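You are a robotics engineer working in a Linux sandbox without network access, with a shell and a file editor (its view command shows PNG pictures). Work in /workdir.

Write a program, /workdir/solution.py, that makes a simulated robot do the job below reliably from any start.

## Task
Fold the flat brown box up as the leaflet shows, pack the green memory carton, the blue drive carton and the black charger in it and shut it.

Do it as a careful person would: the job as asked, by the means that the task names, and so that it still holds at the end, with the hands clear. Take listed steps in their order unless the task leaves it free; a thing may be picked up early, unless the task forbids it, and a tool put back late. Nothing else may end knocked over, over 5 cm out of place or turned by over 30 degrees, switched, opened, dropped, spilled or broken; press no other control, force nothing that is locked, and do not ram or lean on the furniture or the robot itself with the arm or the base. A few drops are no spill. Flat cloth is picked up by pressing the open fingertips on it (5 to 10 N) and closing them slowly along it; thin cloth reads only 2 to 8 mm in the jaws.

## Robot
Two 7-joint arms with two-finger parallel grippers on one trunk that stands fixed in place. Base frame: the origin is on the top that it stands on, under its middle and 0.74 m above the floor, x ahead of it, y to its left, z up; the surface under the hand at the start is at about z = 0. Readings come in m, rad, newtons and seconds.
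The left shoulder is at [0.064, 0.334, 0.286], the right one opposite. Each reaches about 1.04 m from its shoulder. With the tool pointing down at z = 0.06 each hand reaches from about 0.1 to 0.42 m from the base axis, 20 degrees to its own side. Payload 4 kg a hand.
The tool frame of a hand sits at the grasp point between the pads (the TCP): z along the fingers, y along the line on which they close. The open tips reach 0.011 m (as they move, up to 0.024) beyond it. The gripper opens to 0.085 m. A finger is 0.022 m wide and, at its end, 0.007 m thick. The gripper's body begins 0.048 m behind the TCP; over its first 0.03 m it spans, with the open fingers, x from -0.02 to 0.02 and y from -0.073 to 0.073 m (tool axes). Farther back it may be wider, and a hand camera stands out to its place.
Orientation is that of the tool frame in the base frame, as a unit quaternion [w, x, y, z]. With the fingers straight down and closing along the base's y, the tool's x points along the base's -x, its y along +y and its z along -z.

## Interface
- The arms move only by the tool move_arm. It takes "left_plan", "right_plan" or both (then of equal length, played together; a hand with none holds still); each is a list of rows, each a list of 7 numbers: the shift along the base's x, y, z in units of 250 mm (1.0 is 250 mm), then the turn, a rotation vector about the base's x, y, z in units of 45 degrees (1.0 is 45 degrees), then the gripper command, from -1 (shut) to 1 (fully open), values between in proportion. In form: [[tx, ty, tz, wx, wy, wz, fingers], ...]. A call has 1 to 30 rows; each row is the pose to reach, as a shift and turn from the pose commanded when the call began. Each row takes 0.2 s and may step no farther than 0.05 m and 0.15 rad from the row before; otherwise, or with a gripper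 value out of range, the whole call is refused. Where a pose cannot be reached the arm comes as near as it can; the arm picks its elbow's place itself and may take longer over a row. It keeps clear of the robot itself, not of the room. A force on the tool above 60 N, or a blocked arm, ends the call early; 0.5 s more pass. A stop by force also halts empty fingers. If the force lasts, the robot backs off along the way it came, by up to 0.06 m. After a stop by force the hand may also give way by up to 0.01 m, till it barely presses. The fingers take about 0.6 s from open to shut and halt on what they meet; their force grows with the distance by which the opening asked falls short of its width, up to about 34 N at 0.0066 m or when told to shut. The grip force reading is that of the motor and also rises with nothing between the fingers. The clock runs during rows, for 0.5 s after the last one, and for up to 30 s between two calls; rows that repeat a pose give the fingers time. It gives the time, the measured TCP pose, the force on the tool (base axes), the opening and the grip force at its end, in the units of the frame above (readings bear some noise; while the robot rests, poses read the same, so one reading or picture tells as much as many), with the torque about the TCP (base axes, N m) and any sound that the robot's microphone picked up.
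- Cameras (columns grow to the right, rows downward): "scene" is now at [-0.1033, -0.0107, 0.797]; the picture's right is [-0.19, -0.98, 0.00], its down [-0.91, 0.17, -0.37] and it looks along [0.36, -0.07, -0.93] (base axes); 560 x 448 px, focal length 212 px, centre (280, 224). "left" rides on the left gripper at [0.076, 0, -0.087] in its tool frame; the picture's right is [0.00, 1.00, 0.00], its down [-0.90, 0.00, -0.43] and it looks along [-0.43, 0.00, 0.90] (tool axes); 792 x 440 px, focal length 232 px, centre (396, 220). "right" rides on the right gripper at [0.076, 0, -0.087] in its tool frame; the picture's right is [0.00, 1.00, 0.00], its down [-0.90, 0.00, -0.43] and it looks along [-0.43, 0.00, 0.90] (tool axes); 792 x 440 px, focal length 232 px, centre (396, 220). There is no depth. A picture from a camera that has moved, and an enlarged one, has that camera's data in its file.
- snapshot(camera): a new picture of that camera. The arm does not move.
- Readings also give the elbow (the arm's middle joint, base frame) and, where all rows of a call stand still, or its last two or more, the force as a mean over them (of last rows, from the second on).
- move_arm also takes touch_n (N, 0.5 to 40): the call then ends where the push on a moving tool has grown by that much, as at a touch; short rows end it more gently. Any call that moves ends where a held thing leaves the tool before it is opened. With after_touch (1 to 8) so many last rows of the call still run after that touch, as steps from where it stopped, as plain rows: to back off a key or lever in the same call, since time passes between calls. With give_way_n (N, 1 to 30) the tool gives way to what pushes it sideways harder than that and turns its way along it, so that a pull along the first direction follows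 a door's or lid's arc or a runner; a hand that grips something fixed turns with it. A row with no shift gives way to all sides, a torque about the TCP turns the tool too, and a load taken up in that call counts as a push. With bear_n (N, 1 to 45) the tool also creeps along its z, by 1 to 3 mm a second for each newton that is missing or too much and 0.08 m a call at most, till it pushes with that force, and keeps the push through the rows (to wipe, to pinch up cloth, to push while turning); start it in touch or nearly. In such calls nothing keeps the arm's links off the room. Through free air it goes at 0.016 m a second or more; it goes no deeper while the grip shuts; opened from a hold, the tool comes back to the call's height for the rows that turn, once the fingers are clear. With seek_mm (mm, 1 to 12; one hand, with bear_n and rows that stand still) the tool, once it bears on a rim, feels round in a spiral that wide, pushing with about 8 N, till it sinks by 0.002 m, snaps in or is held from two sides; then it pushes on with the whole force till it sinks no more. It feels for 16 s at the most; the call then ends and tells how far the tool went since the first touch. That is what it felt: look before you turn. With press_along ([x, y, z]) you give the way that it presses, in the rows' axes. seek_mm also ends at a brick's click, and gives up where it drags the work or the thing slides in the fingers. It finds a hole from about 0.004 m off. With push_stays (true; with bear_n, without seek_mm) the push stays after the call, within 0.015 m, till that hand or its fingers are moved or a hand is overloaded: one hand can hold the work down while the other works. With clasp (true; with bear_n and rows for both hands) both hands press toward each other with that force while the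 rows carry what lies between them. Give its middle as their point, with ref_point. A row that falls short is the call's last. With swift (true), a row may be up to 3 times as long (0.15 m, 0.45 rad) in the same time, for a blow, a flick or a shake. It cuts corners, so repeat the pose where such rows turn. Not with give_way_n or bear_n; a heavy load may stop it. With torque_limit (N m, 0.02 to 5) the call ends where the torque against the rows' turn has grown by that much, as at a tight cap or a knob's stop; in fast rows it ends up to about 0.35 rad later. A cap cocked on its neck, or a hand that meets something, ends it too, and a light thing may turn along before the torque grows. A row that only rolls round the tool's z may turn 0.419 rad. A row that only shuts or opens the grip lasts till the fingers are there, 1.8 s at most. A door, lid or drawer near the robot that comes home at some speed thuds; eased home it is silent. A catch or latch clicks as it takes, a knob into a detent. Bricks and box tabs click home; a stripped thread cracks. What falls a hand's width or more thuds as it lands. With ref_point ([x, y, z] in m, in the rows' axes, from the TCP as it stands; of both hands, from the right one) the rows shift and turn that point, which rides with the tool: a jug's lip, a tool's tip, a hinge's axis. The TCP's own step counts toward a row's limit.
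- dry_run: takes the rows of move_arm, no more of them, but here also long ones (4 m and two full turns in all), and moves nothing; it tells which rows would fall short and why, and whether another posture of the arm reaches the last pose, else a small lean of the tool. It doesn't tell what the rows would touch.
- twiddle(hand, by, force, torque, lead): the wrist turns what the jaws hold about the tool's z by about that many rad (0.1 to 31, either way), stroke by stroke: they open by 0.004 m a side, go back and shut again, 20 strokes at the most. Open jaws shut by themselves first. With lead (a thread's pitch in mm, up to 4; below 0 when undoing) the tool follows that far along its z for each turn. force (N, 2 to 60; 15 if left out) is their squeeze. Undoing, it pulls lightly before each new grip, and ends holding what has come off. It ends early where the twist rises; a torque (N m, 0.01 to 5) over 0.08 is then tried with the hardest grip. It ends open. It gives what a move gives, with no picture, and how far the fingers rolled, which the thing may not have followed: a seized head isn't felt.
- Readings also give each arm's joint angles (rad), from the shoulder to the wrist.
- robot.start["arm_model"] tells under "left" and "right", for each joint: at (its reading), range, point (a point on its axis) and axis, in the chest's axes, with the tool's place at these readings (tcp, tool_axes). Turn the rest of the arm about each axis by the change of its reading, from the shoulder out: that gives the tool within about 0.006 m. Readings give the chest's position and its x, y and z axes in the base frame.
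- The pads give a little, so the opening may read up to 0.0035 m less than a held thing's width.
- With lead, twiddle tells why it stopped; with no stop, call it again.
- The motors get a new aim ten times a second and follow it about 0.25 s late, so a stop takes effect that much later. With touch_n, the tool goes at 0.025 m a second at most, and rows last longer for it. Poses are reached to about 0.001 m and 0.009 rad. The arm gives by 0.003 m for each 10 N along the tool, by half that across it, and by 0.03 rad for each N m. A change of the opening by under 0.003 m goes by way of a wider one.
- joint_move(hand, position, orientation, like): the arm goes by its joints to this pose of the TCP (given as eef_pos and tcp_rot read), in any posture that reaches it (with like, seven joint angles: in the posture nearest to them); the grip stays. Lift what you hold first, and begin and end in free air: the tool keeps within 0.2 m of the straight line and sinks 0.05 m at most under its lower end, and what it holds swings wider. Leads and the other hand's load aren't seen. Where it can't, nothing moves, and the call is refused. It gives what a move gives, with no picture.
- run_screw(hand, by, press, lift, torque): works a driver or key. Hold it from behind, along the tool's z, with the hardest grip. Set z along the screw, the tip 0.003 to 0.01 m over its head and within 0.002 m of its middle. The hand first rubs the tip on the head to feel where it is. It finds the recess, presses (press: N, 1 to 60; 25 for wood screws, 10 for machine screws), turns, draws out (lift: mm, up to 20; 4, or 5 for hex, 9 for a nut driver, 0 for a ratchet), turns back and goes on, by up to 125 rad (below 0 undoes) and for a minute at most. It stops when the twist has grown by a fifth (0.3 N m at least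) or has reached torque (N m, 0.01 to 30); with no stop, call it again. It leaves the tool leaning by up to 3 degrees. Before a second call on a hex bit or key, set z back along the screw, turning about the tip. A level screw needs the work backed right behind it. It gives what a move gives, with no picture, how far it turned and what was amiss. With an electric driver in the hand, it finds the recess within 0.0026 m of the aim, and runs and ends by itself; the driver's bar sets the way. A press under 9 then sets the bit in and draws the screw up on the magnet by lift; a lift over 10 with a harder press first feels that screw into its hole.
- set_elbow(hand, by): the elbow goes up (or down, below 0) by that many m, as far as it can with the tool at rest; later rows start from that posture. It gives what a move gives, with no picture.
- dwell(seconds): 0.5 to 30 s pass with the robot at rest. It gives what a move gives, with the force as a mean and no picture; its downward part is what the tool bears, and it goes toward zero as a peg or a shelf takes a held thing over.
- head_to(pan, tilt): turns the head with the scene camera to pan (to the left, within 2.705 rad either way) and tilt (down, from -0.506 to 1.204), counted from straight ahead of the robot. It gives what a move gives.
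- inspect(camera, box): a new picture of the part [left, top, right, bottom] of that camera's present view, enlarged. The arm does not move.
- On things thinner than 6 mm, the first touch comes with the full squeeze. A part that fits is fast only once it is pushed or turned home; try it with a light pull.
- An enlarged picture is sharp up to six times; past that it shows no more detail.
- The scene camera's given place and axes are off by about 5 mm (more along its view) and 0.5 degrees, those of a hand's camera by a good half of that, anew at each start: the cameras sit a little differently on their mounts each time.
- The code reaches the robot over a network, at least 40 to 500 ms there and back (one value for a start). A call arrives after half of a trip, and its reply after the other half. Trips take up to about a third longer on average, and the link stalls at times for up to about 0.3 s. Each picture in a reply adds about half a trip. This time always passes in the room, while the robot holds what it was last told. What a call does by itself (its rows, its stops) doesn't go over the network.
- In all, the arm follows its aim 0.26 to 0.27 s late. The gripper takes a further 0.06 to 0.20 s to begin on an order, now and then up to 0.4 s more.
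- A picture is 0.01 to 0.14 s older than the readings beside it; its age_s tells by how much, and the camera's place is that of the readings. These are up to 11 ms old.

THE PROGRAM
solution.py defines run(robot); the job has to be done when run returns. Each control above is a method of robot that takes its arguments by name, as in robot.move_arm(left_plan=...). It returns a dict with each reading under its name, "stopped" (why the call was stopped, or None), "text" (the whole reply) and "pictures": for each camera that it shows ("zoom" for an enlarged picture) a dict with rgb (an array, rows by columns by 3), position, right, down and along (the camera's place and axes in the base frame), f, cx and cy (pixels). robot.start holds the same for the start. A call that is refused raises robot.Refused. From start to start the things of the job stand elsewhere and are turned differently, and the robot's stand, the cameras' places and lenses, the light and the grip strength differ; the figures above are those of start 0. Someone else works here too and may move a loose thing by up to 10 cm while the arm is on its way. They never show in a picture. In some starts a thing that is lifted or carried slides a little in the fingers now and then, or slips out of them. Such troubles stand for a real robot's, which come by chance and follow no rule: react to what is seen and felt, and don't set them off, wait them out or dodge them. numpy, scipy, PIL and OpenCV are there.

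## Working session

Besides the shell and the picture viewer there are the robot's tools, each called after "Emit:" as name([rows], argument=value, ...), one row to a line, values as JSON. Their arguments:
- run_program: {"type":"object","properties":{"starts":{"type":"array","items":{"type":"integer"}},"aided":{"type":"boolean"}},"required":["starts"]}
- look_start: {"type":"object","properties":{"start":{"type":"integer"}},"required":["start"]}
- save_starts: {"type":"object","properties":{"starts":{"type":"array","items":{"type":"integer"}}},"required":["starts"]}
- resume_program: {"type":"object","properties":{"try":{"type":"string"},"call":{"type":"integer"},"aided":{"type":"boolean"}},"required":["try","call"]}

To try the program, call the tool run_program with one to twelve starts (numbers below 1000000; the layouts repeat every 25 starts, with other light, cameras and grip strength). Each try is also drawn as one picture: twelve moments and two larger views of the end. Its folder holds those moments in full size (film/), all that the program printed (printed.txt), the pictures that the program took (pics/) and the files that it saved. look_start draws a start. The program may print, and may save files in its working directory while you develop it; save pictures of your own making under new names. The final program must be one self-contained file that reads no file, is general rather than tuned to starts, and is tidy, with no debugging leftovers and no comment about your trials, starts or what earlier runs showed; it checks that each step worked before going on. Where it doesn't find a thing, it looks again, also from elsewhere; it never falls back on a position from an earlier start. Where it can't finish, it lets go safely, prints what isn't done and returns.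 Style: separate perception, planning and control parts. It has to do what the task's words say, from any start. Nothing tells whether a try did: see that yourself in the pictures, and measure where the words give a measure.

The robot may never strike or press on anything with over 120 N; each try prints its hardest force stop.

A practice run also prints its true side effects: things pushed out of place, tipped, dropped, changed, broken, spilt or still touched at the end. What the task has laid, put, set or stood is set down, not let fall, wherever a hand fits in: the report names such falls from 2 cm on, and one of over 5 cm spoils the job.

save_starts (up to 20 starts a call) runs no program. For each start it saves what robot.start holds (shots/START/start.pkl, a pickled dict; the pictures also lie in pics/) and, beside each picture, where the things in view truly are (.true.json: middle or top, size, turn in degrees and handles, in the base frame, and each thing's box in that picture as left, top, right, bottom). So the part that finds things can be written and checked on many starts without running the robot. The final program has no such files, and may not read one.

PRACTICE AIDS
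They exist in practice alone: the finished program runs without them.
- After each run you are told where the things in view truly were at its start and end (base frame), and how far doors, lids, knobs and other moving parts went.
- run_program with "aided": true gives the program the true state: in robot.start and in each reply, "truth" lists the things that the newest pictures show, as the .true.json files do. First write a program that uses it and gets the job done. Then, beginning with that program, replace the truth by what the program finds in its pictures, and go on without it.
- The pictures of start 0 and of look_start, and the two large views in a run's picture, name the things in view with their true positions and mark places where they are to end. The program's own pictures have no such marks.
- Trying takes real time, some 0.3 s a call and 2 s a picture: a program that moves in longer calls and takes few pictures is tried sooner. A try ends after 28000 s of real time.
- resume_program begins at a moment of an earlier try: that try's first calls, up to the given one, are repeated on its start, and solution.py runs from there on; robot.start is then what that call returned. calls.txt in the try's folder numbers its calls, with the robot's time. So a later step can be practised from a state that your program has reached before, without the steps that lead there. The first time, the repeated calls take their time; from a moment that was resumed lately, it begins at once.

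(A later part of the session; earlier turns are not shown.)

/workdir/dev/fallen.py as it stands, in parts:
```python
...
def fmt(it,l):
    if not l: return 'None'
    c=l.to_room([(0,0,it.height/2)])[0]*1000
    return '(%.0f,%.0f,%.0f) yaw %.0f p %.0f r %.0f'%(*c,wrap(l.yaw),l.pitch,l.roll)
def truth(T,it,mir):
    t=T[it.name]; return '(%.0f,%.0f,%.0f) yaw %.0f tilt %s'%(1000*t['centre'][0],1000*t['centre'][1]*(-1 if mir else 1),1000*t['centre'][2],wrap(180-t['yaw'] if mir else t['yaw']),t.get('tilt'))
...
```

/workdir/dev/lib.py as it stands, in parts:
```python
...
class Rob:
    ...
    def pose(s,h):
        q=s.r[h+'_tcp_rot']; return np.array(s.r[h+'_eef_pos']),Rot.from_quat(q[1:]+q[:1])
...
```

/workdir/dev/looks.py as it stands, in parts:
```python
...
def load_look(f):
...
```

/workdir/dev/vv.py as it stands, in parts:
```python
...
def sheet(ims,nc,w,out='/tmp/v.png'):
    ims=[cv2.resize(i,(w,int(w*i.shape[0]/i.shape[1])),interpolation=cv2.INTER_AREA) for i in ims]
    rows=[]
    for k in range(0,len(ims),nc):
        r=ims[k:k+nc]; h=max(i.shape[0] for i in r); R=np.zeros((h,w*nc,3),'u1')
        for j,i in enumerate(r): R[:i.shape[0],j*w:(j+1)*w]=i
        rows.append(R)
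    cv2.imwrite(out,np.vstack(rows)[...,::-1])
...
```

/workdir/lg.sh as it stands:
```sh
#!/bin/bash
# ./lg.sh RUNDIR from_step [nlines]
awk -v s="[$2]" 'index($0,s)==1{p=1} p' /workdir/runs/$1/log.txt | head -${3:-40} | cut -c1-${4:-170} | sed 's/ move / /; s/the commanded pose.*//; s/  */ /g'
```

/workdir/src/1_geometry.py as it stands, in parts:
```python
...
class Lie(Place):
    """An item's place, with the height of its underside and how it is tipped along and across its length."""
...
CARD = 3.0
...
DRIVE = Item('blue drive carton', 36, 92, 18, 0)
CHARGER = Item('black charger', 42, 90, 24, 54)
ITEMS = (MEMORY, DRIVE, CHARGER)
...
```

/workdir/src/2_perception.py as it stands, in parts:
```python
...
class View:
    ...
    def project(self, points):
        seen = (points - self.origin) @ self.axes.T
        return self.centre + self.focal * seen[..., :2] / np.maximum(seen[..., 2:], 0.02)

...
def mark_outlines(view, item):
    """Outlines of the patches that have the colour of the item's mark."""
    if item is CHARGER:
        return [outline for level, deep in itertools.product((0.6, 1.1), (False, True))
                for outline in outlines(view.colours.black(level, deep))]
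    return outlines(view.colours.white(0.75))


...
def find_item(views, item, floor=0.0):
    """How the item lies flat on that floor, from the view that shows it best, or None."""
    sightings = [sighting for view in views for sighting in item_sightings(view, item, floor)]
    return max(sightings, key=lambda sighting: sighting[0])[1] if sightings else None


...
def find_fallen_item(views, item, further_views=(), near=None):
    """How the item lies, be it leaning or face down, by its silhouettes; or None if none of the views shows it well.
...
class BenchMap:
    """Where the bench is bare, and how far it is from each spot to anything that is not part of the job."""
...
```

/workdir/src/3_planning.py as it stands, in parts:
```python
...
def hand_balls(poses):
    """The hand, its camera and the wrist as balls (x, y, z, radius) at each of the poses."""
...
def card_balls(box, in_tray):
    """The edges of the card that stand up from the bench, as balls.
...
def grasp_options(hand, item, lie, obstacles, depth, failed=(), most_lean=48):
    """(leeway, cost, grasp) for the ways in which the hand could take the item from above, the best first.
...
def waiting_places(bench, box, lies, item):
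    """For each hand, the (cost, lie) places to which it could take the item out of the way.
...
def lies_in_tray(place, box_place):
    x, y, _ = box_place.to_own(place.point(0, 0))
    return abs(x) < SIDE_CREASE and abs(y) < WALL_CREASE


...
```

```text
truly, at the start (base frame, m): flat brown box middle [0.156, -0.06, 0.002], turned -95.0 degrees; green memory carton middle [0.163, 0.216, 0.009], turned 134.0 degrees; flat brown box inside top [0.157, -0.06, 0.003], turned -95.0 degrees; blue drive carton middle [0.175, 0.363, 0.009], turned 102.0 degrees; black charger middle [0.169, -0.266, 0.012], turned -64.0 degrees; leaflet middle [0.532, -0.069, 0.133], turned -92.0 degrees; duct tape middle [0.53, 0.41, 0.024], turned -90.0 degrees; flat brown box lid flap middle [0.407, -0.082, 0.002], turned to 0.0 degrees (shut 90.0, open 0.0); flat brown box lid middle [0.328, -0.075, 0.002], turned to -0.0 degrees (shut 90.0, open 0.0); flat brown box left lid wing middle [0.341, 0.038, 0.002], turned to 0.0 degrees (shut 90.0, open 0.0); flat brown box right lid wing middle [0.321, -0.189, 0.002], turned to 0.0 degrees (shut 90.0, open 0.0); flat brown box back wall middle [0.244, -0.068, 0.002], turned to -0.0 degrees (shut 90.0, open 0.0); flat brown box left back ear middle [0.254, 0.056, 0.002], turned to 0.0 degrees (shut 90.0, open 0.0); flat brown box right back ear middle [0.233, -0.191, 0.002], turned to 0.0 degrees (shut 90.0, open 0.0); rubber stamp middle [0.56, -0.35, 0.039], turned -110.0 degrees; small screwdriver middle [0.231, 0.539, 0.076], turned -90.0 degrees
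truly, at the end (base frame, m): flat brown box middle [0.25, 0.109, 0.002], turned 177.0 degrees; flat brown box inside top [0.249, 0.107, 0.003], turned 177.0 degrees; flat brown box wall top middle [0.253, 0.172, 0.047], turned to 89.3 degrees (shut 90.0, open 0.0); flat brown box front wall middle [0.253, 0.176, 0.024], turned to 89.3 degrees (shut 90.0, open 0.0); flat brown box lid flap middle [0.253, 0.164, 0.027], turned to 86.3 degrees (shut 90.0, open 0.0); flat brown box inner wall middle [0.253, 0.169, 0.025], turned to 89.8 degrees (shut 90.0, open 0.0); flat brown box left lid wing middle [0.347, 0.099, 0.029], turned to 88.1 degrees (shut 90.0, open 0.0); flat brown box left side middle [0.351, 0.103, 0.024], turned to 89.8 degrees (shut 90.0, open 0.0); flat brown box lid middle [0.249, 0.102, 0.046], turned to 93.3 degrees (shut 90.0, open 0.0); rubber stamp middle [0.56, -0.35, 0.039], turned -110.0 degrees; leaflet middle [0.532, -0.069, 0.133], turned -92.0 degrees; duct tape middle [0.53, 0.41, 0.024], turned -90.0 degrees; hole punch lever middle [0.52, -0.492, 0.058], turned to -0.0 degrees (shut 0.0, open 16.0); flat brown box back wall middle [0.246, 0.041, 0.024], turned to 87.2 degrees (shut 90.0, open 0.0); flat brown box right lid wing middle [0.153, 0.11, 0.029], turned to 91.8 degrees (shut 90.0, open 0.0); small screwdriver middle [0.231, 0.539, 0.076], turned -90.0 degrees
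truly, parts that move: flat brown box lid flap turns from 90 (shut) to 0 (open) degrees: 0 at the start, 0 to 113.6 on the way, 86.3 at the end; flat brown box lid turns from 90 (shut) to 0 (open) degrees: -0 at the start, -1.2 to 93.3 on the way, 93.3 at the end; flat brown box left lid wing turns from 90 (shut) to 0 (open) degrees: 0 at the start, -0.1 to 149.5 on the way, 88.1 at the end; flat brown box right lid wing turns from 90 (shut) to 0 (open) degrees: 0 at the start, -0.1 to 155.4 on the way, 91.8 at the end; flat brown box back wall turns from 90 (shut) to 0 (open) degrees: -0 at the start, -0.3 to 90.6 on the way, 87.2 at the end; flat brown box left back ear turns from 90 (shut) to 0 (open) degrees: 0 at the start, -4.1 to 151.7 on the way, 89.4 at the end; flat brown box right back ear turns from 90 (shut) to 0 (open) degrees: 0 at the start, -4.7 to 147.4 on the way, 89.3 at the end; flat brown box right side turns from 90 (shut) to 0 (open) degrees: 0 at the start, 0 to 136.7 on the way, 89.5 at the end
fold up the back wall: the tray has fallen back
pack the green memory carton: a move was stopped: stopped in row 13 (right hand): the held thing left the tool; the commanded pose is now the measured one
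DONE t1213 r1183 {'lf': 86.3, 'l': 93.3, 'bw': 87.2, 'iw': 89.8}

start 139: the program ran to its end; ended at 1040 s after 516 calls; force stops 0; side effects: order charger was dropped, not set down; green memory carton was let fall 5 cm into its place; black charger was let fall 5 cm into its place; picture: runs/067_start139/film.png
truly, at the start (base frame, m): flat brown box middle [0.272, -0.079, 0.002], turned 107.0 degrees; green memory carton middle [0.312, -0.387, 0.009], turned -157.0 degrees; flat brown box inside top [0.271, -0.079, 0.003], turned 107.0 degrees; blue drive carton middle [0.193, -0.363, 0.009], turned -112.0 degrees; black charger middle [0.165, 0.221, 0.012], turned -81.0 degrees; flat brown box wall top middle [0.383, -0.045, 0.002], turned to -0.0 degrees (shut 90.0, open 0.0); flat brown box inner wall middle [0.407, -0.038, 0.002], turned to -0.0 degrees (shut 90.0, open 0.0); flat brown box front wall middle [0.358, -0.053, 0.002], turned to -0.0 degrees (shut 90.0, open 0.0); flat brown box right front ear middle [0.324, 0.066, 0.002], turned to -0.0 degrees (shut 90.0, open 0.0); flat brown box right side middle [0.236, 0.04, 0.002], turned to 0.0 degrees (shut 90.0, open 0.0); flat brown box left front ear middle [0.396, -0.171, 0.002], turned to -0.0 degrees (shut 90.0, open 0.0); flat brown box left side middle [0.309, -0.198, 0.002], turned to 0.0 degrees (shut 90.0, open 0.0); flat brown box back wall middle [0.187, -0.105, 0.002], turned to -0.0 degrees (shut 90.0, open 0.0); flat brown box right back ear middle [0.151, 0.014, 0.002], turned to 0.0 degrees (shut 90.0, open 0.0); flat brown box left back ear middle [0.224, -0.223, 0.002], turned to 0.0 degrees (shut 90.0, open 0.0); flat brown box lid middle [0.107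, -0.129, 0.002], turned to -0.0 degrees (shut 90.0, open 0.0)
truly, at the end (base frame, m): flat brown box middle [0.258, -0.124, 0.002], turned 2.0 degrees; flat brown box inside top [0.258, -0.123, 0.003], turned 2.0 degrees; flat brown box wall top middle [0.26, -0.188, 0.047], turned to 89.5 degrees (shut 90.0, open 0.0); flat brown box front wall middle [0.26, -0.191, 0.024], turned to 89.3 degrees (shut 90.0, open 0.0); flat brown box lid flap middle [0.26, -0.179, 0.027], turned to 86.1 degrees (shut 90.0, open 0.0); flat brown box inner wall middle [0.26, -0.184, 0.025], turned to 89.6 degrees (shut 90.0, open 0.0); flat brown box right lid wing middle [0.354, -0.116, 0.029], turned to 91.4 degrees (shut 90.0, open 0.0); flat brown box right side middle [0.359, -0.12, 0.024], turned to 90.0 degrees (shut 90.0, open 0.0); flat brown box lid middle [0.257, -0.117, 0.046], turned to 93.5 degrees (shut 90.0, open 0.0); flat brown box back wall middle [0.255, -0.057, 0.024], turned to 87.2 degrees (shut 90.0, open 0.0); flat brown box left lid wing middle [0.161, -0.123, 0.029], turned to 92.8 degrees (shut 90.0, open 0.0); flat brown box left side middle [0.156, -0.128, 0.024], turned to 89.5 degrees (shut 90.0, open 0.0); screw rack middle [0.24, -0.605, 0.007], turned 90.0 degrees; small screwdriver middle [0.119, -0.589, 0.076], turned 90.0 degrees; screwdriver stand middle [0.12, -0.59, 0.023], turned 90.0 degrees
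truly, parts that move: flat brown box wall top turns from 90 (shut) to 0 (open) degrees: -0 at the start, -0 to 98 on the way, 89.5 at the end; flat brown box inner wall turns from 90 (shut) to 0 (open) degrees: -0 at the start, -5.9 to 107.3 on the way, 89.6 at the end; flat brown box front wall turns from 90 (shut) to 0 (open) degrees: -0 at the start, -0.1 to 91.7 on the way, 89.3 at the end; flat brown box right front ear turns from 90 (shut) to 0 (open) degrees: -0 at the start, -8.9 to 142.4 on the way, 89.6 at the end; flat brown box right side turns from 90 (shut) to 0 (open) degrees: 0 at the start, 0 to 138.7 on the way, 90 at the end; flat brown box left front ear turns from 90 (shut) to 0 (open) degrees: -0 at the start, -2.3 to 146 on the way, 89.6 at the end; flat brown box left side turns from 90 (shut) to 0 (open) degrees: 0 at the start, 0 to 135.5 on the way, 89.5 at the end; flat brown box back wall turns from 90 (shut) to 0 (open) degrees: -0 at the start, -0.2 to 90.6 on the way, 87.2 at the end
fold the left lid wing: the left lid wing stands at 24 degrees
DROP green [-54.   4.  94.] -> [-55.   4.  12.] 3.0 0 #402
pack the green memory carton: forced
DROP black [ 55. -59. 101.] -> [49.  7. 15.] -5.0 0 #458
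pack the black charger: forced
pack the black charger: the fingers came down on something by the black charger
pack the black charger: the fingers came down on something by the black charger
DONE t1040 r1138 {'iw': 89.6, 'bw': 87.2, 'l': 93.5, 'lf': 86.1}

start 141: the program ran to its end; ended at 1094 s after 472 calls; force stops 0; side effects: none; picture: runs/067_start141/film.png
truly, at the start (base frame, m): flat brown box middle [0.248, -0.078, 0.002], turned 62.0 degrees; green memory carton middle [0.166, -0.291, 0.009], turned -49.0 degrees; flat brown box inside top [0.247, -0.077, 0.003], turned 62.0 degrees; blue drive carton middle [0.009, -0.194, 0.009], turned -44.0 degrees; black charger middle [0.197, 0.227, 0.012], turned 13.0 degrees; flat brown box right front ear middle [0.387, -0.011, 0.002], turned to -0.0 degrees (shut 90.0, open 0.0); flat brown box right side middle [0.306, 0.032, 0.002], turned to 0.0 degrees (shut 90.0, open 0.0); flat brown box right back ear middle [0.227, 0.073, 0.002], turned to 0.0 degrees (shut 90.0, open 0.0); flat brown box front wall middle [0.327, -0.119, 0.002], turned to -0.0 degrees (shut 90.0, open 0.0); flat brown box wall top middle [0.35, -0.131, 0.002], turned to -0.0 degrees (shut 90.0, open 0.0); flat brown box inner wall middle [0.373, -0.143, 0.002], turned to -0.0 degrees (shut 90.0, open 0.0); screw rack middle [0.24, -0.605, 0.007], turned 90.0 degrees; flat brown box back wall middle [0.169, -0.037, 0.002], turned to -0.0 degrees (shut 90.0, open 0.0); flat brown box right lid wing middle [0.145, 0.104, 0.002], turned to 0.0 degrees (shut 90.0, open 0.0); small screwdriver middle [0.12, -0.589, 0.076], turned 90.0 degrees; flat brown box left front ear middle [0.272, -0.231, 0.002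], turned to -0.0 degrees (shut 90.0, open 0.0)
truly, at the end (base frame, m): flat brown box middle [0.269, -0.121, 0.002], turned 1.0 degrees; green memory carton middle [0.213, -0.122, 0.012], turned 1.0 degrees; flat brown box inside top [0.269, -0.119, 0.003], turned 1.0 degrees; blue drive carton middle [0.261, -0.118, 0.012], turned -178.0 degrees; black charger middle [0.332, -0.116, 0.015], turned -178.0 degrees; flat brown box wall top middle [0.27, -0.184, 0.047], turned to 88.0 degrees (shut 90.0, open 0.0); flat brown box front wall middle [0.27, -0.188, 0.024], turned to 89.3 degrees (shut 90.0, open 0.0); flat brown box inner wall middle [0.27, -0.18, 0.025], turned to 91.1 degrees (shut 90.0, open 0.0); flat brown box lid flap middle [0.267, 0.069, 0.127], turned to 66.4 degrees (shut 90.0, open 0.0); flat brown box right side middle [0.371, -0.12, 0.024], turned to 89.5 degrees (shut 90.0, open 0.0); flat brown box right lid wing middle [0.364, 0.02, 0.085], turned to 91.1 degrees (shut 90.0, open 0.0); flat brown box right back ear middle [0.345, -0.055, 0.024], turned to 86.4 degrees (shut 90.0, open 0.0); flat brown box lid middle [0.268, 0.027, 0.07], turned to -0.2 degrees (shut 90.0, open 0.0); flat brown box left side middle [0.168, -0.122, 0.024], turned to 89.1 degrees (shut 90.0, open 0.0); flat brown box back wall middle [0.268, -0.037, 0.016], turned to 40.2 degrees (shut 90.0, open 0.0); flat brown box left back ear middle [0.192, -0.058, 0.024], turned to 89.8 degrees (shut 90.0, open 0.0)
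truly, parts that move: flat brown box right front ear turns from 90 (shut) to 0 (open) degrees: -0 at the start, -7.2 to 148.9 on the way, 89.6 at the end; flat brown box right side turns from 90 (shut) to 0 (open) degrees: 0 at the start, 0 to 137.9 on the way, 89.5 at the end; flat brown box right back ear turns from 90 (shut) to 0 (open) degrees: 0 at the start, -7.2 to 149.3 on the way, 86.4 at the end; flat brown box front wall turns from 90 (shut) to 0 (open) degrees: -0 at the start, -0.1 to 91.1 on the way, 89.3 at the end; flat brown box wall top turns from 90 (shut) to 0 (open) degrees: -0 at the start, -0 to 99 on the way, 88 at the end; flat brown box inner wall turns from 90 (shut) to 0 (open) degrees: -0 at the start, -5.3 to 109.8 on the way, 91.1 at the end; flat brown box back wall turns from 90 (shut) to 0 (open) degrees: -0 at the start, -0.4 to 49.4 on the way, 40.2 at the end; flat brown box right lid wing turns from 90 (shut) to 0 (open) degrees: 0 at the start, 0 to 154.7 on the way, 91.1 at the end
clear the bench: a move was stopped: stopped in row 7 (left hand): the held thing left the tool; the commanded pose is now the measured one
pack the black charger: the black charger does not lie in its place
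pack the black charger: the fingers came down on something by the black charger
pack the black charger: the black charger is not square in the fingers
pack the black charger: the fingers came down on something by the black charger
pack the black charger: the fingers came down on something by the black charger
pack the black charger: the fingers came down on something by the black charger
FAILED at 18

start 153: the program ran to its end; ended at 1146 s after 534 calls; force stops 0; side effects: order memory was dropped, not set down; green memory carton was let fall 5 cm into its place; picture: runs/067_start153/film.png
truly, at the start (base frame, m): flat brown box middle [0.271, -0.031, 0.002], turned 80.0 degrees; green memory carton middle [0.016, -0.199, 0.009], turned -125.0 degrees; flat brown box inside top [0.269, -0.03, 0.003], turned 80.0 degrees; blue drive carton middle [0.168, -0.406, 0.009], turned -4.0 degrees; black charger middle [0.204, 0.31, 0.012], turned 174.0 degrees; flat brown box inner wall middle [0.409, -0.055, 0.002], turned to -0.0 degrees (shut 90.0, open 0.0); flat brown box left front ear middle [0.339, -0.169, 0.002], turned to -0.0 degrees (shut 90.0, open 0.0); flat brown box right front ear middle [0.383, 0.075, 0.002], turned to -0.0 degrees (shut 90.0, open 0.0); flat brown box wall top middle [0.384, -0.051, 0.002], turned to -0.0 degrees (shut 90.0, open 0.0); flat brown box front wall middle [0.359, -0.046, 0.002], turned to -0.0 degrees (shut 90.0, open 0.0); small screwdriver middle [0.12, -0.589, 0.076], turned 90.0 degrees; flat brown box left side middle [0.249, -0.153, 0.002], turned to 0.0 degrees (shut 90.0, open 0.0); flat brown box right side middle [0.293, 0.091, 0.002], turned to 0.0 degrees (shut 90.0, open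 0.0)
truly, at the end (base frame, m): flat brown box middle [0.252, -0.116, 0.002], turned 0.0 degrees; green memory carton middle [0.197, -0.114, 0.012], turned -179.0 degrees; flat brown box inside top [0.252, -0.114, 0.003], turned 0.0 degrees; blue drive carton middle [0.244, -0.117, 0.012], turned -180.0 degrees; black charger middle [0.3, -0.378, 0.012], turned -90.0 degrees; flat brown box wall top middle [0.252, -0.18, 0.047], turned to 87.3 degrees (shut 90.0, open 0.0); flat brown box front wall middle [0.252, -0.183, 0.024], turned to 89.3 degrees (shut 90.0, open 0.0); flat brown box inner wall middle [0.252, -0.176, 0.025], turned to 91.7 degrees (shut 90.0, open 0.0); flat brown box lid flap middle [0.25, 0.081, 0.12], turned to 66.3 degrees (shut 90.0, open 0.0); flat brown box right side middle [0.353, -0.115, 0.024], turned to 89.0 degrees (shut 90.0, open 0.0); flat brown box right lid wing middle [0.348, 0.029, 0.081], turned to 89.5 degrees (shut 90.0, open 0.0); flat brown box right back ear middle [0.328, -0.052, 0.024], turned to 89.0 degrees (shut 90.0, open 0.0); flat brown box lid middle [0.25, 0.036, 0.066], turned to -0.2 degrees (shut 90.0, open 0.0); flat brown box left side middle [0.15, -0.117, 0.024], turned to 89.0 degrees (shut 90.0, open 0.0); flat brown box back wall middle [0.251, -0.031, 0.015], turned to 37.1 degrees (shut 90.0, open 0.0); flat brown box left back ear middle [0.175, -0.052, 0.024], turned to 87.0 degrees (shut 90.0, open 0.0)
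truly, parts that move: flat brown box inner wall turns from 90 (shut) to 0 (open) degrees: -0 at the start, -4.4 to 110.1 on the way, 91.7 at the end; flat brown box left front ear turns from 90 (shut) to 0 (open) degrees: -0 at the start, -2.9 to 149.6 on the way, 89.6 at the end; flat brown box right front ear turns from 90 (shut) to 0 (open) degrees: -0 at the start, -1.3 to 150 on the way, 89.6 at the end; flat brown box wall top turns from 90 (shut) to 0 (open) degrees: -0 at the start, -0 to 97.3 on the way, 87.3 at the end; flat brown box front wall turns from 90 (shut) to 0 (open) degrees: -0 at the start, -0.1 to 92.2 on the way, 89.3 at the end; flat brown box left side turns from 90 (shut) to 0 (open) degrees: 0 at the start, 0 to 135.8 on the way, 89 at the end; flat brown box right side turns from 90 (shut) to 0 (open) degrees: 0 at the start, 0 to 134.9 on the way, 89 at the end; flat brown box right back ear turns from 90 (shut) to 0 (open) degrees: 0 at the start, -1.3 to 155 on the way, 89 at the end
roll the inner wall over and latch it: the inner wall has slipped up between the fingers
DROP green [-54.   2.  93.] -> [-55.   2.  12.] -179.0 0 #418
pack the green memory carton: forced
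pack the black charger: the fingers came down on something by the black charger
DROP black [ 54.   0. 100.] -> [53.  3. 15.] 1.0 0 #471
pack the black charger: forced
pack the black charger: the fingers came down on something by the black charger
pack the black charger: the fingers came down on something by the black charger
pack the black charger: the item came down on something
pack the black charger: the fingers came down on something by the blue drive carton
FAILED at 18
```

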